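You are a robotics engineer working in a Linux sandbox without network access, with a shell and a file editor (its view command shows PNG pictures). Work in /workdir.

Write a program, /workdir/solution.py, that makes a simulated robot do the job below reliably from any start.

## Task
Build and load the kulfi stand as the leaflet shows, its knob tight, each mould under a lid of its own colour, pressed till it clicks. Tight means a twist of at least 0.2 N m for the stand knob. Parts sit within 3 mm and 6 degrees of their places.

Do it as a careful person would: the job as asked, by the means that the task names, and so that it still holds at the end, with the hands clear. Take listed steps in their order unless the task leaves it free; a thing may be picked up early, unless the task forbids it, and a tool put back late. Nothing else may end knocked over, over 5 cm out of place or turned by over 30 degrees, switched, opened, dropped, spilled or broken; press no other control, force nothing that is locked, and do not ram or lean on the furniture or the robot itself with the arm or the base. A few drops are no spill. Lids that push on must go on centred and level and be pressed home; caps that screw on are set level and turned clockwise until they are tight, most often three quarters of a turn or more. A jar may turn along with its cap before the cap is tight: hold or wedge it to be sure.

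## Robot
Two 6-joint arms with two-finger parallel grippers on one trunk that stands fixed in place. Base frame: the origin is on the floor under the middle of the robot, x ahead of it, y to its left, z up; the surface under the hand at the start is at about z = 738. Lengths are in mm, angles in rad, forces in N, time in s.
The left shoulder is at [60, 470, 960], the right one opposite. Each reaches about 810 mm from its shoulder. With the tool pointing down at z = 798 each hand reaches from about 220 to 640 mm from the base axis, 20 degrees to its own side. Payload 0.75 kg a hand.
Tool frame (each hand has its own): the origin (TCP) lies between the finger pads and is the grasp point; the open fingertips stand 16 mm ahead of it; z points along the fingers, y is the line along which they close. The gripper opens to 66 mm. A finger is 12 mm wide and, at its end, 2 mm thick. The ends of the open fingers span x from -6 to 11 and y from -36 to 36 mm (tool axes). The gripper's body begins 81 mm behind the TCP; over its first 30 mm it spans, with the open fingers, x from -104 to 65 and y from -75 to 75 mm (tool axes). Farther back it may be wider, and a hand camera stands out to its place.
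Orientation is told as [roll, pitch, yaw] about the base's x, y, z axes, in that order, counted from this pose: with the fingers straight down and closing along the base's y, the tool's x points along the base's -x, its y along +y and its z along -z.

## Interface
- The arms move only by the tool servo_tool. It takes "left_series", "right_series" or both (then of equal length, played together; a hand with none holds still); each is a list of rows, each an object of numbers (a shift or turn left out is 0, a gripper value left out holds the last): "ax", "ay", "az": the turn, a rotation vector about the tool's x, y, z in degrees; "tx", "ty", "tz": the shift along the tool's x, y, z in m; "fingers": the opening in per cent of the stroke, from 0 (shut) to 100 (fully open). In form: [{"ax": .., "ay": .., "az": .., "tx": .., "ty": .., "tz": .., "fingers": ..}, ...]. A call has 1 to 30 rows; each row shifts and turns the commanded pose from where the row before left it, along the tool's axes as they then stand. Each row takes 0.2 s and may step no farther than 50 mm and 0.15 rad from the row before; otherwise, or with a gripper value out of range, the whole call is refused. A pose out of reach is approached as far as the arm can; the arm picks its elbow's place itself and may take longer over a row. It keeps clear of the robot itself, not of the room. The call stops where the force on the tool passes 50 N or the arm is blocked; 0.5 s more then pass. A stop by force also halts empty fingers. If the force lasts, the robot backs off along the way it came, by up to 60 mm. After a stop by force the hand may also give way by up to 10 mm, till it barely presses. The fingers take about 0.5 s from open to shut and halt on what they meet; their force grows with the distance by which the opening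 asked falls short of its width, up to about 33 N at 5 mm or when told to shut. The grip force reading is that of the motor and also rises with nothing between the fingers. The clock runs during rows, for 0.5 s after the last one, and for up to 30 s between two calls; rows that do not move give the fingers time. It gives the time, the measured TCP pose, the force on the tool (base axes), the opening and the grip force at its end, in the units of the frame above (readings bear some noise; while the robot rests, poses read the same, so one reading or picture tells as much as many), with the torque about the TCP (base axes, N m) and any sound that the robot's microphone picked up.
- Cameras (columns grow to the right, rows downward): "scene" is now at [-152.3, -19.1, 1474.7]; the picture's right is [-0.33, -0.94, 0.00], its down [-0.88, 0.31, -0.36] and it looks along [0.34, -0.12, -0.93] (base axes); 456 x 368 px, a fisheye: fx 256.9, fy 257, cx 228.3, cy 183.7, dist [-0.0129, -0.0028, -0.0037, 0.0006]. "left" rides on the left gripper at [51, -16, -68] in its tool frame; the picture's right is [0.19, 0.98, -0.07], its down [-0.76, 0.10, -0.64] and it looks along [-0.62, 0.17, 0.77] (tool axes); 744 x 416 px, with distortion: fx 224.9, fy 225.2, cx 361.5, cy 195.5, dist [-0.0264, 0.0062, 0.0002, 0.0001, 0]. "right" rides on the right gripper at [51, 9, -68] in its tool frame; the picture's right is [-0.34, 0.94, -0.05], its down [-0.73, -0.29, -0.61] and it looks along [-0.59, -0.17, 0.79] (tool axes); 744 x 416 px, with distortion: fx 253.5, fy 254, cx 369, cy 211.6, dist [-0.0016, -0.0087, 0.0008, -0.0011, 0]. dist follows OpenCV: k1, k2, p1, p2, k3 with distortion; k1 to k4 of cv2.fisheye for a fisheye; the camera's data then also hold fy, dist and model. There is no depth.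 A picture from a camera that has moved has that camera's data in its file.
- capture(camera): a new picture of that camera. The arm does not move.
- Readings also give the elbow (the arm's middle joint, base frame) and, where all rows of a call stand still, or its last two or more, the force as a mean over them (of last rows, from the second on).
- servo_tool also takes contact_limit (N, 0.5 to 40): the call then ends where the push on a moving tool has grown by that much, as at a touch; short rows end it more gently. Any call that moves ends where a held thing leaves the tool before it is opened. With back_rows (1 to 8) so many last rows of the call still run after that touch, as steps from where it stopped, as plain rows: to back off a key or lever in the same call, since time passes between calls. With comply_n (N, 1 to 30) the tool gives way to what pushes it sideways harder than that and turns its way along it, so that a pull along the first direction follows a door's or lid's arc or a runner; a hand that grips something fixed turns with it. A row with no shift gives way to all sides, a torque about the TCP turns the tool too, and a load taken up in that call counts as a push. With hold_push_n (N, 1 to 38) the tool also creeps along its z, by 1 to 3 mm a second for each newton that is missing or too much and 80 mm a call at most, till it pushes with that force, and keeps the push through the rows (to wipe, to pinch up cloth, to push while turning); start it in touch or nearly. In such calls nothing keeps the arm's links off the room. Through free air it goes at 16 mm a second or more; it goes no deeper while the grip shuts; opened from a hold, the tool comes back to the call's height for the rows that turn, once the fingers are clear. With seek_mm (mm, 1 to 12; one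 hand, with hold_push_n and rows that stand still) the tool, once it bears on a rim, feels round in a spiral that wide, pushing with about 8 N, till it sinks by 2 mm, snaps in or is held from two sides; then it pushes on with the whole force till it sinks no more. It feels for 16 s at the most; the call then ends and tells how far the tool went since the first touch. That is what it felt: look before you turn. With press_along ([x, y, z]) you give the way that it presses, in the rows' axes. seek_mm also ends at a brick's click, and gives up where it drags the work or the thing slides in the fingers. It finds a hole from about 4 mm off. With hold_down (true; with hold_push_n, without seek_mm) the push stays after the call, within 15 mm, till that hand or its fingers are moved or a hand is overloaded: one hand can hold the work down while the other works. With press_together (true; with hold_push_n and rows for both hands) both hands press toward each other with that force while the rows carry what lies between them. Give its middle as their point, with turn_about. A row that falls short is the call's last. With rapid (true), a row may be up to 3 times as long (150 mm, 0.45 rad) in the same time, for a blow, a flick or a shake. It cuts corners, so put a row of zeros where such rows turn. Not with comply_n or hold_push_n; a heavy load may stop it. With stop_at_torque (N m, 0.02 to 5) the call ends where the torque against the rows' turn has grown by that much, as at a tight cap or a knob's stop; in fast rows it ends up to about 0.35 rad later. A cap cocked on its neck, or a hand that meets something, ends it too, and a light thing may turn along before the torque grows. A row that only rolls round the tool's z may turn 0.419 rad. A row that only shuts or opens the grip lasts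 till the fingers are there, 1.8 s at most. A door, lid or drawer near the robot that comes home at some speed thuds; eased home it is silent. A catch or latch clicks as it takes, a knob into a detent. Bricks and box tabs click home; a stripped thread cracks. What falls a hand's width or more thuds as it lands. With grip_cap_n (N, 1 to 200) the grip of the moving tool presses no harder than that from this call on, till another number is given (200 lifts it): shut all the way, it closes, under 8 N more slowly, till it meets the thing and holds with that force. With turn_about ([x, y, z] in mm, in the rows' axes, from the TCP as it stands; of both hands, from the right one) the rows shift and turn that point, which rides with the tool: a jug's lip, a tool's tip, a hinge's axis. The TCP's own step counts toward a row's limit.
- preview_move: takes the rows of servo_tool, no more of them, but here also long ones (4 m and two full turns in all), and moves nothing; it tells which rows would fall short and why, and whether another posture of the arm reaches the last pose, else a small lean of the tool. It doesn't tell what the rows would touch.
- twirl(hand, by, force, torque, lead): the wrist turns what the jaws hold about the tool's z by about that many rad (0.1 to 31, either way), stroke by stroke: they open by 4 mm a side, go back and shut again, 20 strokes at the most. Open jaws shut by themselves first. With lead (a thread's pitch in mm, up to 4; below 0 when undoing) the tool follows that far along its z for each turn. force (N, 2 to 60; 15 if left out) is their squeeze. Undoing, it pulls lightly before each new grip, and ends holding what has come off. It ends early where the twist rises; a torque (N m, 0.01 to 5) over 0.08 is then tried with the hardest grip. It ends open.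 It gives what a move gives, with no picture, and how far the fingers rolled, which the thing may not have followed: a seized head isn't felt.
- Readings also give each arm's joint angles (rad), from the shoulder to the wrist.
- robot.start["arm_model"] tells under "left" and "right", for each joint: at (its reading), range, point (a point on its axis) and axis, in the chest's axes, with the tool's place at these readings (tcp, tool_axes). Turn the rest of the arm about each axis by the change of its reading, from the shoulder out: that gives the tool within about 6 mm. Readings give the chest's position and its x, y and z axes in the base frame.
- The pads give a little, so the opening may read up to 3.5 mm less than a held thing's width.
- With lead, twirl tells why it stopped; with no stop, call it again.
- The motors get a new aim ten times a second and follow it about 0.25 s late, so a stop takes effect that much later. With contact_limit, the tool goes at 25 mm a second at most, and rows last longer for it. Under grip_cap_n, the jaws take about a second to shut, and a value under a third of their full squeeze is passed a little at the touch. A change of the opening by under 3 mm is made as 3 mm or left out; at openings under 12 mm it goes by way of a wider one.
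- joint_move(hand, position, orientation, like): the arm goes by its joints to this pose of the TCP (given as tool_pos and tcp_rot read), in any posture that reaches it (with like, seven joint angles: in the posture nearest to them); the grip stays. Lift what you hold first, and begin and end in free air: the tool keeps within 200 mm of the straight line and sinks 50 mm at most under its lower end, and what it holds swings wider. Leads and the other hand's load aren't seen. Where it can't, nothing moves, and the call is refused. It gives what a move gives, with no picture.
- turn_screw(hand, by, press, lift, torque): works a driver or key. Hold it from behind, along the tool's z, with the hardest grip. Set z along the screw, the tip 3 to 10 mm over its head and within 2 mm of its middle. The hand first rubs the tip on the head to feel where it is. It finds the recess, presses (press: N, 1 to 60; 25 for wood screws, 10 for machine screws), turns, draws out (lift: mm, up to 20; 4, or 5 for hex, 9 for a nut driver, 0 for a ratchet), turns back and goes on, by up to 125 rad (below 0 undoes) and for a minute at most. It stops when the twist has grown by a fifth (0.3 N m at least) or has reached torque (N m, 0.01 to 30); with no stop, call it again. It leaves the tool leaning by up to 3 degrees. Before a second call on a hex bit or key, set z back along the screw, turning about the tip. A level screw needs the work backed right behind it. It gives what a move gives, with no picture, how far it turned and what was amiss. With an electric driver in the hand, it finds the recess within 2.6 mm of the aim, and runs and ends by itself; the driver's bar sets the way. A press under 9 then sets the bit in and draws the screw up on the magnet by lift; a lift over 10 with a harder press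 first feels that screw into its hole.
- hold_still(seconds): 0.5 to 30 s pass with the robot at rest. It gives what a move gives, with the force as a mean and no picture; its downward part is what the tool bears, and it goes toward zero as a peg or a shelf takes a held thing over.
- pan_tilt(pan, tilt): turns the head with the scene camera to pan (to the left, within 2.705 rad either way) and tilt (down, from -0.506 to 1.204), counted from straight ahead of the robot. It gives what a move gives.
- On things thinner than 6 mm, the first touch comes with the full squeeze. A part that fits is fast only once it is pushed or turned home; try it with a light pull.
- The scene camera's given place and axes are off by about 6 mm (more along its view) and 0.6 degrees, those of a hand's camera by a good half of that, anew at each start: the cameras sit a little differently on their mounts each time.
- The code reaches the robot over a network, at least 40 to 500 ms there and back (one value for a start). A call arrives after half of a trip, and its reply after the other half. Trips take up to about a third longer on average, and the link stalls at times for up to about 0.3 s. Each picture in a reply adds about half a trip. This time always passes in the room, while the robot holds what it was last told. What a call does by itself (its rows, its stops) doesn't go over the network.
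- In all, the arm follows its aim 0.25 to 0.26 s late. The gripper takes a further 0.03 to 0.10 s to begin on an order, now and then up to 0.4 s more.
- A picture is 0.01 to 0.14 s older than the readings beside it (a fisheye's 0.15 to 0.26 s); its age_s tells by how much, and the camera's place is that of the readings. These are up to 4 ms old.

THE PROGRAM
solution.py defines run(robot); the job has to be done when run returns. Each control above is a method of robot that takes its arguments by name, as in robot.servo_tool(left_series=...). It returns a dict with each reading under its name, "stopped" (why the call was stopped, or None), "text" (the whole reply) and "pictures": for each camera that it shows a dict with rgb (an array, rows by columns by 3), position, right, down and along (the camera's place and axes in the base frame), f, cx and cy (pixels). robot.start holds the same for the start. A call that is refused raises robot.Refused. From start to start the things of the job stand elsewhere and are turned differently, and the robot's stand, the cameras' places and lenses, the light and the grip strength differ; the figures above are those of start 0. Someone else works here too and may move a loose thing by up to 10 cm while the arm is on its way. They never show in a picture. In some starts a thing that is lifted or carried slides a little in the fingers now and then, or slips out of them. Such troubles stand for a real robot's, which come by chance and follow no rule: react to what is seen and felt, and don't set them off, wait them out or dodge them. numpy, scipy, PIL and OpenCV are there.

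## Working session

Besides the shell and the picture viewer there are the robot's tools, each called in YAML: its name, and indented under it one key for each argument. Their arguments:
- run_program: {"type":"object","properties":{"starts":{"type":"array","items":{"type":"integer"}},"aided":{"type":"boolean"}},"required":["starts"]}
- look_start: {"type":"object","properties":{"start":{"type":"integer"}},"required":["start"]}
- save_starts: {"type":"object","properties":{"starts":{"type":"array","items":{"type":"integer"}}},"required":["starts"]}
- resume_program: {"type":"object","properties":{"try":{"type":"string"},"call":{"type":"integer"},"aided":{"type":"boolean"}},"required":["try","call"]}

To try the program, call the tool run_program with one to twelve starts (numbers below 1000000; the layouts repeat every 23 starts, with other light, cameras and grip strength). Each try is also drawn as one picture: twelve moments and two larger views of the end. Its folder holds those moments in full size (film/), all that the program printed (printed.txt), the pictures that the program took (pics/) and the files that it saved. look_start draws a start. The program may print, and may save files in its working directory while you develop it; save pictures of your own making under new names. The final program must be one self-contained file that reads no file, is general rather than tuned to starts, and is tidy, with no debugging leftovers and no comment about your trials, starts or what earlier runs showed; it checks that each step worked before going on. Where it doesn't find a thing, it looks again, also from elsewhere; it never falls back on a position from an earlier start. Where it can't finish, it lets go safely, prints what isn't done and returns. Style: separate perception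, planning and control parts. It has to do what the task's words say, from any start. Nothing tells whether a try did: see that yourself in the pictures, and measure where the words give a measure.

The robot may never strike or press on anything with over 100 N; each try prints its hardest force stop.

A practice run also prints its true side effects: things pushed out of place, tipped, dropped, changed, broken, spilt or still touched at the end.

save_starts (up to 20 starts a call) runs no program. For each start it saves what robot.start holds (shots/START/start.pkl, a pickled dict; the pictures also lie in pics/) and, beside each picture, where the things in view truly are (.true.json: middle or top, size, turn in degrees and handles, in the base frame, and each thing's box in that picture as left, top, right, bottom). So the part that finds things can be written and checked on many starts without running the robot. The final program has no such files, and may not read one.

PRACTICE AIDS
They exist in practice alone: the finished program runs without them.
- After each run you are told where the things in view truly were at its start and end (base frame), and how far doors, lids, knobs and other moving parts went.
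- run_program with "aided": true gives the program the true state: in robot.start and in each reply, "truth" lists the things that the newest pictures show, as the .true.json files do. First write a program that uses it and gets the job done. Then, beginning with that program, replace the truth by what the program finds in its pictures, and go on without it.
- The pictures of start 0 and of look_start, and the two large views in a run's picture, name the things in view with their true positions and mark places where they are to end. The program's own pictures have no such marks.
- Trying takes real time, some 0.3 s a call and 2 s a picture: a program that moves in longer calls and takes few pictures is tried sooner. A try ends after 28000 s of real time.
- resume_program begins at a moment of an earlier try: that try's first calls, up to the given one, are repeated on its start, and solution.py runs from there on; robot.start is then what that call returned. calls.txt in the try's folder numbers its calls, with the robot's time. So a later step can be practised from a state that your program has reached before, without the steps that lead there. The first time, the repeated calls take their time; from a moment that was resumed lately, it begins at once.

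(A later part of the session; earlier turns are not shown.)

```bash
cd /workdir && ls src dev && wc -l src/* && cat mk.sh
```

```text
dev:
an1.py
an10.py
an11.py
an12.py
an13.py
an2.py
an3.py
an4.py
an5.py
an6.py
an7.py
an8.py
an9.py
cal.pkl
cam0.py
ck.py
common.py
dbg.py
dbg_v1.py
dr.py
drops.py
e1.py
e10.py
e11.py
e12.py
e13.py
e14.py
e15.py
e16.py
e17.py
e2.py
e3.py
e4.py
e40.py
e41.py
e5.py
e6.py
e7.py
e8.py
e9.py
kin0.py
knobs.pkl
last.py
lg.sh
lib0.py
lids.pkl
multi.py
old.py
poses.pkl
resync.py
show.py
sub.py
surv.pkl
t1.py
t10.py
t11.py
t12.py
t13.py
t14.py
t15.py
t16.py
t17.py
t18.py
t19.py
t2.py
t20.py
t21.py
t22.py
t23.py
t24.py
t25.py
t26.py
t27.py
t28.py
t29.py
t3.py
t30.py
t31.py
t32.py
t33.py
t34.py
t35.py
t36.py
t37.py
t4.py
t5.py
t6.py
t7.py
t8.py
t9.py
tq.py
tr.py

src:
a_geometry.py
b_vision.py
c_parts.py
d_survey.py
e_leaflet.py
f_tracking.py
g_planning.py
h_control.py
i_bench.py
j_job.py
  168 src/a_geometry.py
  251 src/b_vision.py
  217 src/c_parts.py
  200 src/d_survey.py
   36 src/e_leaflet.py
   57 src/f_tracking.py
  209 src/g_planning.py
  348 src/h_control.py
  154 src/i_bench.py
  232 src/j_job.py
 1872 total
#!/bin/bash
cd /workdir; cat src/*.py "$@" > solution.py
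if [ -n "$CK" ]; then python - "$CK" >> solution.py <<'P'
import sys,base64,pickle
n,b=pickle.load(open(sys.argv[1],'rb'));print('STATE=(%d,%r)'%(n,base64.b64encode(b)));print('resume at call',n,file=sys.stderr)
P
fi
```

```bash
cd /workdir && cat src/f* src/g*
```

```text
# ----------------------------------------------------------------------------------------------
# Perception: finding a thing again, on the table or in the hand
# ----------------------------------------------------------------------------------------------

def vacant(places, parts):
    places = places[(places[:, 0] > 200) & (places[:, 0] < LEAFLETS[0] + 15)]
    for part in parts:
        off = places - part.pose.p
        places = places[(length(level(off)) > 0.8 * part.radius) | (off[:, 2] > max(part.height - 8, 18))]
    return places


def recognise(views, thing, places, cover, count=1, yaws=(0.0,), free_height=True, tilt=None):
    """The exact pose of a part or the stand, if it shows at one of the places; else None.
    Away from where it was, it has to show more clearly. One view does not tell the knob's height."""
    shape, kind = thing.edges, thing.kind
    free_height = free_height and (kind is not KNOB or len(views) > 1)
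    matches = best_first(match for yaw in yaws for match in search(
        views, shape, about(2, yaw) @ thing.pose.R, thing.scale, places, count, blur=1.6, hidden=0.2))
    fits = [fit(views, shape, match.pose, thing.scale, (8, 8, 5 * free_height), tilt or thing.wobble, 0.2, kind.focus,
                reaches=(6, 4, 3, 2, 2), cover=cover, slack=thing.slack) for match in matches[:count]]
    for twin in (part for part in cover if str(part) == str(thing)):
        fits = [found for found in fits if length(found.pose.p - twin.pose.p) > twin.radius]
    best = max(fits, key=lambda found: found.support * min(found.seen, 0.6), default=Fit(thing.pose, 0, 0))
    unmoved = length(level(best.pose.p - thing.pose.p)) < 3
    clear = best.support > (0.48 if unmoved else 0.6) and best.seen > (0.08 if isinstance(thing, Stand) else 0.25)
    return best.pose if clear else None


def recognise_fallen(views, part, places, cover, yaws):
    """The pose of a part that has come down on one of the places, on its foot or in another way; else None."""
    pose = recognise(views, Part(part.kind, part.colour, part.scale), places, cover, 3, yaws, tilt=0.1)
    for tilt in FALLEN[part.kind.name].tilts:
        lying = Part(part.kind, part.colour, part.scale, part.resting(np.zeros(3), about(1, tilt * DEG)))
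        pose = pose or recognise(views, lying, places[::3] + lying.pose.p * UP, cover, 4, np.arange(0, 360, 10) * DEG, tilt=0.1)
    return pose


def is_upturned(views, lid):
    """Whether a lid shows the top and the foot of its inner wall rather than its stud."""
    shapes = cone(6.3, 11, 6.3, 20.3, "any", 16), [Ring(20, 10.2, "dark")], [Ring(20, 2, "light", -1)]
    stud, top, foot = (np.mean([match_scores(view, shape, lid.pose, lid.scale, level_grid(1.5, 0.75), blur=0.8).max()
                                for view in views]) for shape in shapes)
    return min(top + 0.1, foot + 0.25) > stud


def find_hold(view, part, hold):
    """How the hand truly holds a part, given how it is thought to; None if the part is not there.
    The outlines of knob and lid tell too little about their tilt, and the knob's about its height."""
    tool = view.model.tool(view.state)
    shift = (3, 3, 0.2 if part.kind is KNOB else 3)
    tilt = 0.002 if part.kind in (KNOB, LID) else 0.1
    found = fit([view], part.edges, tool @ hold.inverse(), part.scale, shift, tilt, 0.05 * (part.kind is DISC),
                part.grip[1], reaches=(10, 7, 4, 3, 2, 2), slack=part.slack)
    return found.pose.inverse() @ tool if found.support > 0.4 else None


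# ----------------------------------------------------------------------------------------------
# Planning: free room, viewpoints, grasps and routes
# ----------------------------------------------------------------------------------------------

# Boxes round the gripper's rail, the housing behind it and the wrist: spans in x, y and z.
HAND_BOXES = [((-35, 35), (-75, 75), (-111, -81)), ((-104, -35), (-30, 30), (-120, -90)),
              ((-35, 35), (-35, 35), (-230, -200))]

LEFT_WALL = 590.0           # y
PLATFORM = (215.0, 835.0)   # x of the front edge and z of the top of the robot's own platform
PAD = np.array([2.5, 0.0, 13.0])    # where the fingertips meet a part, in the tool frame
ON_AXIS = np.array([0.7, 0.0, 13.0])    # the same for a part that the wrist is to turn
DEEP = np.array([2.0, 0.0, 2.0])        # and for one that is dragged
TRAY = 8.0                  # thickness
CUPS = 38.0                 # height above the table of the cups in which the moulds wait


def hand_points(model, gap):
    """Points on a hand with its camera, in the tool frame."""
    boxes = HAND_BOXES + [model.mount().p[:, None] + [(-10, 17), (-12, 12), (-20, 10)]]
    grids = [itertools.product(*(np.linspace(low, high, 2 + int((high - low) / 32)) for low, high in box))
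             for box in boxes]
    return np.concatenate([finger_points(gap, -1), finger_points(gap, 1), list(itertools.chain(*grids))])


class Room:
    """What a hand keeps clear of: the furniture, and the given parts as upright columns."""

    def __init__(self, floor, parts):
        self.floor = floor
        self.columns = np.array([
            [*part.at(z) + UP * radius * part.scale * length(part.pose.R[:2, 2]), radius * part.scale]
            for part in parts for radius, z in part.kind.profile[1::2]]).reshape(-1, 4)

    def clearance(self, points, relief=0.0):
        """The least distance of some points from anything, with the wall and the leaflets set back by relief."""
        x, y, z = points.reshape(-1, 3).T
        beside = np.hypot(x[:, None] - self.columns[:, 0], y[:, None] - self.columns[:, 1]) - self.columns[:, 3]
        gaps = [np.maximum(beside, z[:, None] - self.columns[:, 2]), z - self.floor,
                np.minimum(LEFT_WALL - y, LEAFLETS[0] + LEAFLETS[1] * (z - self.floor) - x) + relief,
                np.maximum(x - PLATFORM[0], z - PLATFORM[1])]
        return min(gap.min(initial=np.inf) for gap in gaps)


def viewpoint(model, target, yaw, lean, distance, gaze=20 * DEG):
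    """The tool pose that shows a target at some distance, by the angle gaze off the fingers' way."""
    axes = tool_axes(yaw, lean)
    return Pose(target - axes @ (model.mount().p + distance * np.array([-np.sin(gaze), 0, np.cos(gaze)])), axes)


def viewpoints(model, room, target, choices, spare=30.0):
    """Those tool poses that the arm can safely take, for choices of (yaw off its own line, lean, distance)."""
    poses = []
    for yaw, lean, distance in choices:
        yaw = bearing(target - model.shoulder) + np.sign(model.shoulder[1]) * yaw * DEG
        q = model.angles(viewpoint(model, target, yaw, lean * DEG, distance), bend=model.ELBOW_BEND + 0.1)
        if model.margin(q) > -0.02 and room.clearance(model.tool(q).at(hand_points(model, OPEN))) > spare:
            poses.append(model.tool(q))
    return poses


def peek_pose(model, room, load, hold, above, aside, thing):
    """The tool pose, some way aside of the given one, from which a thing shows best past the load."""
    gap = 2 * load.grip[0] * load.scale
    points = np.vstack([hand_points(model, gap), hold.local(load.surface())])
    view, options = model.view(model.first_picture, gap), [Match(-1, above)]
    for way, rise in itertools.product(heading(np.arange(0, 360, 15) * DEG), (0, 0.3)):
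        tool = above.moved(aside * (way + rise * (way + UP)))
        held = Part(load.kind, load.colour, load.scale, tool @ hold.inverse())
        clearance = room.clearance(tool.at(points))
        if model.margin(model.angles(tool)) > 0 and clearance > 6 and held.pose.p[0] - held.radius > PLATFORM[0] - 50:
            view.pose = tool @ model.mount()
            edges = outline(view, thing.edges, thing.pose, thing.scale, [held])
            seen = np.mean(edges.exposed & view.visible(view.project(thing.pose.at(edges.points))))
            steepness = unit(view.pose.p - thing.pose.p)[2]
            options.append(Match(seen + min(clearance, 25) / 100 + steepness / 2 - rise / 2, tool))
    return best_first(options)[0].pose


def hold_on(part, lean):
    """The tool's pose in the frame of a part that it grips."""
    axes = tool_axes(0.0, lean)
    return Pose(part.grip[1] * part.scale * UP - axes @ {"knob": ON_AXIS, "base": DEEP}.get(part.kind.name, PAD), axes)


def opening(part):
    """The gap at which the fingers pass a part freely."""
    return 2 * part.grip[0] * part.scale + 13


def best_spin(model, room, part, pose, hold, pull=(0, 0, 0), roll=0.0, spare=0.0, berth=1.0):
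    """The part's pose, turned about its own axis to where the hand holds it best: clear of things, with
    the wrist rolled as asked and the fingers closing along a pull. None if it can't be held with an
    angle to spare in each joint and a berth round the hand."""
    points, options = hand_points(model, opening(part)), []
    for yaw in np.arange(0, 360, 7.5) * DEG:
        spun = pose @ upright(np.zeros(3), yaw)
        low, high = (spun.moved(lift * UP) @ hold for lift in (0, part.height + 40))
        q = model.angles(low)
        margin = min(model.margin(q), model.margin(model.angles(high)))
        clearance = room.clearance(low.at(points)) if margin > spare else 0
        if clearance > berth:
            freedom = min(clearance / 8, 1) + min(room.clearance(high.at(points)) / 30, 1) + min(2 * margin, 0.5)
            options.append(Match(freedom - 0.2 * abs(q[3]) - 0.1 * abs(q[5] - roll) - abs(spun.R[:, 0] @ pull), spun))
    return best_first(options)[0].pose if options else None


def plan_grasp(model, room, part, targets, steepest=60, pull=(0, 0, 0), roll=0.0):
    """The tool pose that grips a part, leaning as little as is needed to bring it to one of the targets too."""
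    leans = sorted(range(-steepest, steepest + 1, 5), key=lambda lean: abs(lean) + 12 * (lean < 0))
    holds = {lean: hold_on(part, lean * DEG) for lean in leans}
    start = cache(lambda lean, berth: best_spin(model, room, part, part.pose, holds[lean], pull, roll, berth=berth))
    for (spare, berth), target, lean in itertools.product([(0.18, 8), (0.18, 1), (0, 1)], targets, leans):
        if start(lean, berth) and best_spin(model, room, part, target, holds[lean], spare=spare, berth=min(berth, 4)):
            return start(lean, berth) @ holds[lean]
    return None


# How a kind of part goes onto the part that carries it. mouth and rest: the heights of its foot above
# the carrier's at which it enters and at which it comes to rest; steepest: how far the hand may lean,
# in degrees; aside: how far off it is held to leave the seat in view; roll: where the wrist should be;
# catch: how far it sinks at least when it enters.
Fitting = namedtuple("Fitting", "mouth rest steepest aside roll catch", defaults=(60, 0.0, 0.0, 2.8))
FITTINGS = {
    "tube": Fitting(79.3, 9.0),
    "disc": Fitting(79.3, 51.4, aside=185),
    "knob": Fitting(79.3, 74.6, steepest=0, roll=-2.3, catch=1.6),
    "mould": Fitting(3.5, -42.4),
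    "lid": Fitting(91.7, 86.1, steepest=15, aside=55),
}


class Seat:
    """The place of a part on its carrier."""

    def __init__(self, part, carrier, offset=(0, 0, 0)):
        self.part, self.carrier, self.offset = part, carrier, offset
        self.fitting = FITTINGS[part.kind.name]
        self.loose = part.kind in (KNOB, LID)       # till it has been tightened or has clicked

    def at(self, height):
        return upright(self.carrier.pose.at((self.offset + height * UP) * self.carrier.scale))

    def mouth(self):
        return self.at(self.fitting.mouth)

    def rest(self):
        return self.at(self.fitting.rest)

    def is_taken(self):
        off = self.part.pose.p - self.rest().p
        return length(level(off)) < 4.5 and -10 < off[2] < 4


def loading_holes(disc, model):
    """The disc's holes in clockwise order, beginning with the three that are farthest from an arm."""
    farthest = length(disc.pose.at(HOLE_PLACES) - model.shoulder).argmax()
    return HOLE_PLACES[(farthest + 1 - np.arange(6)) % 6]


def stand_place(left, right, stand, others, leeway):
    """A place to which the stand can slide, and where both hands reach it from straight above.
    None if that would shorten their reach by no more than the leeway."""
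    places = np.vstack([stand.pose.p, table_places(stand.pose.p[2], 5.0)])
    ways = places - stand.pose.p
    free = places[:, 0] > PLATFORM[0] + stand.radius + 15
    for part in others:
        beside = level(part.pose.p - stand.pose.p)
        nearest = ways * np.clip(ways @ beside / (length(ways) ** 2 + 1e-9), 0, 1)[:, None]
        free &= length(beside - nearest) > min(stand.radius + part.radius + 20, length(beside) - 2)
    reach = np.maximum(length(level(places - right.shoulder)),
                       length(level(places - left.shoulder)) + HOLE_RING * stand.scale - 20)
    best = np.where(free, reach, np.inf).argmin()
    return upright(places[best]) if reach[0] > reach[best] + leeway else None


def spare_places(part, others, table):
    """Some free places on the bare strip of the table in front of the boards, the nearest first."""
    places = np.array([(290, y, table) for y in range(-400, 401, 40)])
    freedom = np.min([length(level(places - other.pose.p)) - 2 * other.radius for other in others], axis=0)
    places = places[freedom >= min(freedom.max(), part.radius + 25)]
    return [upright(place) for place in sorted(places, key=lambda place: length(place - part.pose.p))[:8:2]]


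def lying_poses(part, places):
    """Poses in which to lay down a fallen part: as low and with its top as nearly ahead as may be.
    A lid that is let go aslant tips onto its rim."""
    ways = itertools.product((0, 12, 24, 36), FALLEN[part.kind.name].tilts, (0, 40, -40, 80, -80, 130, -130), places)
    return [part.resting(place.p + lift * UP, about(2, yaw * DEG) @ about(1, tilt * DEG)) for lift, tilt, yaw, place in ways]


def straight(model, start, end):
    """Joint angles along a straight line between two tool poses."""
    spin = turn_vector(end.R @ start.R.T)
    shares = np.linspace(0, 1, 2 + int(length(end.p - start.p) / 10 + length(spin) / 0.1))
    return np.array([model.angles(Pose(start.p + share * (end.p - start.p), turn(share * spin) @ start.R))
                     for share in shares])


def route(model, room, points, start, goal, spare=20.0):
    """Legs of joint angles: straight up, across above all that is in the way, and straight down."""
    for relief, height in itertools.product((0, spare), min(start.p[2], goal.p[2]) + np.arange(0, 400, 15)):
        up, down = (straight(model, end, end.moved(UP * max(height - end.p[2], 0))) for end in (start, goal))
        across = np.linspace(up[-1], down[-1], 24)
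        if all(room.clearance(model.tool(q).at(points), relief) > spare for q in across):
            return [up, across, down[::-1]]
    return None
```

```bash
cd /workdir && cat src/h* src/i*
```

```text
# ----------------------------------------------------------------------------------------------
# Control: one arm
# ----------------------------------------------------------------------------------------------

class Trouble(Exception):
    """A step did not work."""


class Snug(Trouble):
    """A turn ended because its torque had grown."""


class Arm:
    """Moves an arm by its joints and makes up for their softness and friction.

    goal is where the joints are meant to be, aim what they are told in order to get there.
    """

    STIFFNESS = np.array([43, 265, 227, 10.4, 37, 10.4]) * 1000     # N mm / rad
    DESCENT = np.array([1, 1, 1, 1, -1, 1])                         # how joints turn as the tool sinks

    def __init__(self, robot, name):
        self.robot, self.name = robot, name
        self.model = ArmModel(robot.start, name)
        self.reading = robot.start
        self.aim = self.goal = self.angles()
        self.direction = self.DESCENT
        self.trim = np.zeros(6)
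        self.load = self.hold = None        # the part in the hand, and the tool's pose in its frame
        self.snaps = 0                      # how many have been heard
        self.anchor()

    def anchor(self):
        """Gives the aim as an absolute pose, so that the steps that follow start from a known one."""
        pose = self.model.forward(self.aim)
        with suppress(self.robot.Refused):
            self.reading = self.robot.joint_move(
                hand=self.name, position=pose.p.tolist(), like=self.reading[f"{self.name}_joint angles"],
                orientation=Rotation.from_matrix(pose.R @ TOOL_DOWN).as_euler("xyz").tolist())

    def angles(self):
        return self.model.inverse(read_pose(self.reading, self.name))

    def pose(self):
        return self.model.tool(self.angles())

    def goal_pose(self):
        return self.model.tool(self.goal)

    def load_pose(self):
        return self.pose() @ self.hold.inverse()

    def gap(self):
        return self.reading[f"{self.name}_finger_gap"]

    def torque(self):
        """The torque with which the load resists a clockwise turn."""
        return -read_pose(self.reading, self.name).R[:, 2] @ self.reading[f"{self.name}_moment"]

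    def grips(self, part):
        """Whether the fingers stand as far apart as the part is thick."""
        return -4.5 < self.gap() - 2 * part.grip[0] * part.scale < 2.5

    def points(self):
        """Points on the hand and its load, in the tool frame."""
        points = hand_points(self.model, self.gap())
        return np.vstack([points, self.hold.local(self.load.surface())]) if self.load else points

    def look(self):
        return self.model.view(self.robot.capture(camera=self.name)["pictures"][self.name], self.gap())

    def lag(self, q):
        """How far the joints come to rest off their aim: by their sag, and by friction against the way they turn."""
        weight = 0.0425 * length(level(self.model.forward(q).p - self.model.shoulder))
        return ([0, weight + 5, 7, 0, 0, 0] - self.direction * [2, weight - 1, 5, 3, 3, 2.5]) / 1000

    def send(self, aims, gap=None, **options):
        """Plays joint aims as rows of servo_tool."""
        rows = []
        for aim in aims:
            whole = self.model.forward(self.aim).inverse() @ self.model.forward(aim)
            widest = 0.14 if np.any(aim[:5] != self.aim[:5]) else 0.41
            count = 1 + int(max(length(whole.p) / 46, length(turn_vector(whole.R)) / widest))
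            for q in np.linspace(self.aim, aim, count + 1)[1:]:
                step = self.model.forward(self.aim).inverse() @ self.model.forward(q)
                values = np.concatenate([step.p / 1000, turn_vector(step.R) / DEG]).round(9).tolist()
                rows.append(dict(zip(("tx", "ty", "tz", "ax", "ay", "az"), values)))
                self.aim = q
        if gap is not None:
            rows[0]["fingers"] = float(np.clip(100 * gap / OPEN, 0, 100))
        for first in range(0, len(rows), 30):
            self.reading = self.robot.servo_tool(**{f"{self.name}_series": rows[first:first + 30]}, **options)
            text = self.reading["text"]
            self.snaps += "snap" in text or "click" in text
            if self.reading["stopped"] or "out of reach" in text:
                self.aim = self.goal = self.angles()
                raise (Snug if "torque grew" in text else Trouble)(self.reading["stopped"] or "a pose was out of reach")
            if self.load and gap is None and self.gap() < 3:
                raise Trouble(f"the {self.load} has left the fingers")

    def follow(self, legs, step=40.0, gap=None):
        """Goes along legs of joint angles, each eased in and out, by at most step mm a row."""
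        aims = []
        for leg in legs:
            leg = np.vstack([self.goal, leg])
            strides = np.maximum(length(np.diff(self.model.forward(leg).p, axis=0)), 200 * length(np.diff(leg, axis=0)))
            way = np.concatenate([[0], np.cumsum(strides)])
            times = np.linspace(0, 1, 2 + int(1.5 * way[-1] / step + min(way[-1], 2)))[1:]
            for gone in way[-1] * times**2 * (3 - 2 * times):
                q = np.array([np.interp(gone, way, angles) for angles in leg.T])
                self.direction = np.where(abs(q - self.goal) > 1e-4, np.sign(q - self.goal), self.direction)
                self.goal = q
                aims.append(q - self.lag(q) + self.trim)
        self.send(aims + aims[-1:], gap)

    def travel(self, goal, room, spare=20.0):
        legs = route(self.model, room, self.points(), self.goal_pose(), goal, spare)
        if legs is None:
            raise Trouble(f"the {self.name} hand has no free way")
        self.trim = np.zeros(6)
        self.follow(legs)
        self.anchor()

    def move(self, goal, step=10.0, gap=None):
        """Goes straight to a tool pose."""
        self.follow([straight(self.model, self.goal_pose(), goal)], step, gap)

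    def dip(self, q, depth):
        """Joint angles that take the tool lower by the shoulder alone, which is the truest way."""
        return q + np.eye(6)[1] * depth / length(level(self.model.forward(q).p - self.model.shoulder))

    def settle(self, goal, point, tolerance, above=0.0, tries=4):
        """Hovers where a dip leads a point of the tool to its goal. The joints stick a little
        differently each time, so the arm comes in anew till the point is within the tolerance."""
        q = self.dip(self.model.angles(goal), -above)
        slopes = self.model.jacobian(q, self.model.forward(q).at(point))
        sinking = np.sign(np.linalg.solve(slopes, [0, 0, -1, 0, 0, 0]) + 2e-4 * self.DESCENT)
        sinking[1] = 1
        for _ in range(tries):
            self.follow([q - 0.014 * sinking, q], 10.0)
            miss = self.pose().at(point) - self.model.tool(q).at(point)
            if length(miss - slopes[:3, 1] * miss[2] / slopes[2, 1]) < tolerance and abs(miss[2]) < 1.5 + above / 2:
                return
            self.trim = np.clip(self.trim + 0.6 * (q - self.angles()), -0.02, 0.02)

    def sink(self, depth):
        self.follow([self.dip(self.goal, depth)], 3.0)

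    def rest(self):
        """Stays where it is without pressing on anything: in the middle of the joints' friction."""
        self.goal, self.direction, self.trim = self.angles(), np.zeros(6), np.zeros(6)
        self.send(np.linspace(self.aim, self.goal - self.lag(self.goal), 4)[1:])

    def roll(self, angle, step=0.4, **options):
        """Turns the last joint alone."""
        turned = np.eye(6)[5] * angle
        self.goal = self.goal + turned
        self.send(self.aim + np.linspace(0, turned, 2 + int(abs(angle) / step))[1:], **options)

    def give(self, force):
        """How far the joints' aim has to lead for the tool to bear down with a force."""
        return -force * self.model.jacobian(self.goal, self.model.forward(self.goal).at(PAD))[2] / self.STIFFNESS

    def push(self, force):
        """Raises by some newtons the force with which the tool bears down."""
        self.send(self.aim + np.linspace(0, self.give(force), 3 + int(abs(force) / 4))[1:])

    def grip(self, gap):
        self.send([self.aim] * 3, gap)


# ----------------------------------------------------------------------------------------------
# Control: handling the parts
# ----------------------------------------------------------------------------------------------

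PECKS = [0.62 * np.sqrt(k) * heading(2.4 * k) for k in range(24)]
STROKE = 2.5        # the wrist's roll to either side while screwing
PITCH = 1.0         # of the knob's thread
THREAD = 6.5        # how far the knob can go down it
TIGHT = 0.38        # N m that the knob is meant to get
TIGHT_ENOUGH = 0.3  # N m; more than is asked, as the reading has the wrist's friction in it
RELIEF = 3          # N by which the stand is lifted while it slides
FIRMEST = 44        # N on a lid


def take(arm, part, grasp):
    """Comes down on a part from above and grips it."""
    above = grasp.moved(UP * (part.pose.at(part.surface()).max(axis=0) - part.at(part.grip[1]) + 10))
    arm.move(above, gap=opening(part))
    arm.settle(above, PAD, 0.7)
    arm.move(grasp, 5)
    arm.grip(0)
    arm.load, arm.hold = part, part.pose.inverse() @ arm.pose()
    if not arm.grips(part):
        release(arm)
        raise Trouble(f"the fingers missed the {part}")


def release(arm):
    with suppress(Trouble):
        arm.rest()
    arm.grip(max(opening(arm.load), arm.gap() + 10))
    arm.load = None
    arm.move(arm.goal_pose().moved(50 * UP))
    arm.grip(OPEN)


def drag(arm, place):
    """Slides the load over the table, bearing part of its weight. The soft arm falls short, so it
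    aims farther till it is there."""
    grasp, lead = arm.goal_pose(), np.zeros(3)
    arm.trim = arm.trim + arm.give(-RELIEF)
    for _ in range(4):
        arm.move(grasp.moved(level(place.p - grasp.at(PAD)) + lead), 12)
        missing = level(place.p - arm.pose().at(PAD))
        lead = lead + missing
        if length(missing) < 4 or length(lead + missing) > 75:
            break
    arm.move(grasp.moved(level(arm.pose().at(PAD) - grasp.at(PAD))))


def height_over(arm, pose):
    return arm.load_pose().p[2] - pose.p[2]


def hover(arm, pose, tolerance, above=0.0):
    """Brings the load's foot to a pose, or to where a dip leads it there."""
    arm.settle(pose @ arm.hold, arm.hold.local(np.zeros(3)), tolerance, above)


def peck(arm, pose, depth):
    """Dips the load through a pose and tells how far below that it got."""
    hover(arm, pose, 0.5, above=4)
    arm.sink(height_over(arm, pose) + depth)
    return -height_over(arm, pose)


def feel_rim(arm, mouth):
    """Sets the load lightly on the rim beside a mouth, and returns the mouth at that height."""
    peck(arm, mouth.moved(4.5 * (mouth @ arm.hold).R[:, 1]), 4)
    for depth in (4, 7):
        if -height_over(arm, mouth) > depth - 2:
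            arm.sink(3)
    return mouth.moved(UP * height_over(arm, mouth))


def enter(arm, mouth, catch):
    """Pecks round the middle of a close fit till the load goes deeper, by catch, than the time before.
    Returns the mouth as felt."""
    mouth = feel_rim(arm, mouth)
    for offset in PECKS:
        arm.sink(-12)
        depth = peck(arm, mouth.moved(offset), 6)
        if depth > catch:
            return mouth.moved(level(arm.load_pose().p - mouth.p))
        mouth = mouth.moved(-depth * UP)
    raise Trouble(f"the {arm.load} did not enter its seat")


def lower(arm, rest):
    """Lowers the load by stages, and checks that something bears it at the right height."""
    while True:
        height = max(height_over(arm, rest) - 14, -7)
        arm.move(rest.moved(height * UP) @ arm.hold, 5)
        if height_over(arm, rest) > max(height, 0) + 6:
            jiggle(arm, rest)
        elif height == -7:
            break
    if height_over(arm, rest) < -4.5:
        raise Trouble(f"nothing bears the {arm.load}")
    arm.load.pose = rest


def jiggle(arm, rest):
    """Frees a load that has caught on a ledge, by leaning it lightly to all sides."""
    caught = height_over(arm, rest)
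    for way in heading(np.array([180, 0, 90, 270, 135, 315, 225, 45]) * DEG):
        arm.move(rest.moved(rest.R @ way * 4.5 + (caught - 5) * UP) @ arm.hold, 4)
        if height_over(arm, rest) < caught - 1.5:
            return
    raise Trouble(f"the {arm.load} stuck on its way down")


def straighten(arm, point):
    """Rights a leaning mould by its lid, which belongs at a point."""
    axes = arm.load_pose().R
    rest = Pose(point, swing(axes[:, 2], UP) @ axes)
    arm.move(rest.moved(6 * UP) @ arm.hold, 4)
    lower(arm, rest)


def screw(arm):
    """Turns the knob down stroke by stroke, following it along its thread, till it is tight."""
    start, sunk = arm.load.pose, 0.0
    for _ in range(16):
        arm.rest()
        arm.push(5)
        try:
            arm.roll(STROKE - arm.goal[5], 0.2, stop_at_torque=0.14)
        except Snug:
            return tighten(arm)
        sunk = min(sunk + PITCH * (arm.angles()[5] + STROKE) / (2 * np.pi), THREAD)
        arm.load.pose = start.moved(-sunk * UP)
        regrip(arm, -STROKE - arm.angles()[5])
    raise Trouble("the knob did not become snug")


def tighten(arm):
    """Turns the snug knob on by small steps, bearing down so that the stand stays put."""
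    arm.rest()
    arm.push(18)
    torques = [0.0]
    for _ in range(10):
        arm.push(1.5)
        arm.roll(0.05)
        torques.append(arm.torque())
        if torques[-1] > TIGHT and torques[-2] > TIGHT_ENOUGH:
            break
    if sorted(torques)[-2] < TIGHT_ENOUGH:
        raise Trouble("the fingers or the stand slipped before the knob was tight")


def regrip(arm, roll=0.0):
    """Opens the fingers, rolls the wrist and grips the load anew."""
    arm.rest()
    arm.grip(opening(arm.load))
    arm.roll(roll)
    arm.rest()
    arm.move(Pose((arm.load.pose @ arm.hold).p, arm.goal_pose().R), 3)
    arm.grip(0)
    if not arm.grips(arm.load):
        raise Trouble(f"the {arm.load} is gone")


def press(arm, snaps):
    """Bears down on the lid harder and harder, till more snaps than the given count have been heard."""
    for _ in range(2):
        with suppress(Trouble):
            arm.rest()
            for _ in range(FIRMEST // 4):
                if arm.snaps == snaps:
                    arm.push(4)
        if arm.snaps > snaps:
            return
        regrip(arm)
    raise Trouble(f"the {arm.load} did not click")


# ----------------------------------------------------------------------------------------------
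# The bench: what is known of the things on it, and where the hands go to look at them
# ----------------------------------------------------------------------------------------------

TABLE = 738.0       # roughly, till the survey has measured it
HEAD_POSES = [(0.05, 0.8), (0.2, 0.9), (-0.1, 0.7)]

# Viewpoints as (yaw off the arm's line, lean, distance).
SURVEY_OWN_SIDE = [(0, 30, 330), (-30, 20, 260), (-85, 0, 250), (0, 5, 230), (85, 0, 250), (55, 25, 280)]
SURVEY_MIDDLE = [(45, 15, 300), (-5, 15, 260)]
LEAFLET_LOOKS = [(0, 35, 300), (25, 35, 250)]
CLOSE_LOOKS = [(yaw, 15, 200) for yaw in (-50, -25, 0, 25, 50)]
WIDE_LOOKS = [(yaw, 10, 300) for yaw in (0, 40)]


class Bench:
    def __init__(self, robot):
        self.robot = robot
        self.arms = self.left, self.right = [Arm(robot, hand) for hand in HANDS]
        self.away = set(self.arms)      # the arms that are not parked
        self.head = HeadModel()
        self.table = TABLE
        self.parts, self.cups = [], []
        self.stand = self.order = None
        self.skew = 0                   # degrees by which viewpoints are turned off the usual ones

    def part(self, kind):
        return next(part for part in self.parts if part.kind is kind)

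    def others(self, thing=None):
        without = self.stand.parts if isinstance(thing, Stand) else [thing]
        return [part for part in self.parts if part not in without]

    def holder(self, part):
        return next((arm for arm in self.arms if arm.load is part), None)

    def free_arms(self, point):
        """The arms that hold nothing, the one nearer to a point first."""
        return sorted((arm for arm in self.arms if not arm.load), key=lambda arm: length(arm.model.shoulder - point))

    def room(self, without=None, floor=CUPS):
        return Room(self.table + floor, [part for part in self.others(without) if not self.holder(part)] + self.cups)

    def spare_places(self, part):
        return spare_places(part, self.others(part), self.table)

    def go(self, arm, pose, spare=20.0):
        """Takes one hand to a pose, once the other one is out of the way."""
        for other in self.away - {arm}:
            self.park(other)
        self.away.add(arm)
        arm.travel(pose, self.room(), spare)

    def park(self, arm):
        pose = Pose(np.array([270, np.sign(arm.model.shoulder[1]) * 440, 1000]), TOOL_DOWN)
        if arm.load:
            pose = Pose(pose.p + [60, 0, -60], tool_axes(0.0, np.arcsin(-arm.hold.R[2, 0])))
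        arm.travel(pose, self.room())
        self.away.discard(arm)

    def looks(self, arm, target, choices):
        """Views of a target from the first and the last of the viewpoints; from farther off where need be."""
        for farther in range(0, 161, 40):
            poses = viewpoints(arm.model, self.room(), target, np.add(choices, [self.skew, 0, farther]))
            if len(poses) > len(choices) / 2:
                break
        views = []
        for pose in poses[:1] + poses[1:][-1:]:
            self.go(arm, pose)
            views.append(arm.look())
        return views

    def survey(self):
        """Finds all parts and the errors of arms and cameras, and reads the leaflet."""
        for pan, tilt in HEAD_POSES:
            self.robot.pan_tilt(pan=pan, tilt=tilt)
            for arm in self.arms:
                self.park(arm)
            for model in (self.head, self.left.model, self.right.model):
                model.errors = np.zeros_like(model.errors)
            overview = self.robot.capture(camera="scene")["pictures"]["scene"]
            self.parts = spot_kit(self.head.view(overview), TABLE)
            coloured = np.mean([part.at(part.kind.focus) for part in self.parts if part.colour], axis=0)
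            left_views, right_views = self.tour(self.left, coloured), self.tour(self.right, self.part(DISC).pose.p)
            tube = self.part(TUBE)
            sightings = calibrate(self.head.view(overview), left_views + right_views, self.others(tube))
            if all(sum(sighting.view.model is arm.model for sighting in sightings) >= 8 for arm in self.arms):
                break
        else:
            raise Trouble("the parts could not be made out")
        self.stand = Stand(self.part(BASE))
        self.cups = [Part(CUP, None, part.scale, part.pose) for part in self.parts if part.kind is MOULD]
        self.table, tube.scale = self.stand.pose.p[2], self.stand.scale
        places = vacant(table_places(self.table + TRAY, 3.0), self.others(tube))
        tube.pose = recognise(right_views, tube, places[places[:, 1] < 100], self.others(tube), 3) or tube.pose
        self.order = self.read_order(left_views + right_views)

    def tour(self, arm, side):
        """Views of the arm's own side of the table and of the base, in many postures."""
        pictures, readings = [], []
        for target, choices in ((side, SURVEY_OWN_SIDE), (self.part(BASE).pose.p, SURVEY_MIDDLE)):
            for pose in viewpoints(arm.model, self.room(), target, choices, 40):
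                self.go(arm, pose, 35)
                pictures.append(self.robot.capture(camera=arm.name)["pictures"][arm.name])
                readings.append(read_pose(arm.reading, arm.name))
        arm.model.find_mount(pictures, readings)
        return [arm.model.view(picture, OPEN) for picture in pictures]

    def read_order(self, views):
        """The order of colours that most views of the leaflet show. Looks again till two of them agree."""
        votes = Counter()
        pages = (np.array([LEAFLETS[0] + 50, y, self.table + 100]) for y in (0, 150, -150, 300, -300))
        for batch in itertools.chain([views], (self.looks(self.free_arms(page)[0], page, LEAFLET_LOOKS) for page in pages)):
            votes.update(filter(None, (read_leaflet(view, self.table) for view in batch)))
            if max(votes.values(), default=0) > 1:
                break
        if not votes:
            raise Trouble("the leaflet could not be read")
        return votes.most_common(1)[0][0]

    def find(self, views, thing, middle, radius, **options):
        """Places a thing anew if the views show it within a radius of a point, and tells whether they do."""
        cover = [part for part in self.parts if part is not thing]
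        places = middle + level_grid(radius, min(radius / 6, 2.5))
        if radius < 30:
            pose = recognise(views, thing, places, cover, **options)
        else:
            yaws = np.arange(-30, 30, 6) * DEG if thing.kind is DISC else [0.0]
            likely = np.vstack([vacant(places, self.others(thing)), middle + level_grid(8, 2)])
            pose = recognise(views, thing, likely, cover, 3, yaws, **options)
            if pose is None and thing is not self.stand:
                ground = vacant(level(places) + (self.table + TRAY / 2) * UP, cover)
                pose = recognise_fallen(views, thing, ground, cover, yaws)
        thing.pose = pose or thing.pose
        return bool(pose)

    def locate(self, thing):
        """Looks at a thing from two sides, where it should be or else wherever it seems to be. Returns the views."""
        for guess in itertools.chain([thing.pose.p], self.sweep(thing)):
            views = self.looks(self.free_arms(guess)[0], guess + thing.kind.focus * UP, CLOSE_LOOKS)
            if views and self.find(views, thing, guess, 120):
                return views
        raise Trouble(f"the {thing} was not found")

    def sweep(self, thing):
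        """Looks over the whole table, near a lost thing's last place first, and yields where it seems to be."""
        last = level(thing.pose.p) + (self.table + TRAY / 2) * UP
        patches = [np.array([x, y, last[2]]) for x in (340, 580) for y in range(-360, 501, 210)]
        for patch in [last] + sorted(patches, key=lambda patch: length(patch - last)):
            views = self.looks(self.free_arms(patch)[0], patch, WIDE_LOOKS)
            if views and self.find(views, thing, patch, 170):
                yield thing.pose.p
```

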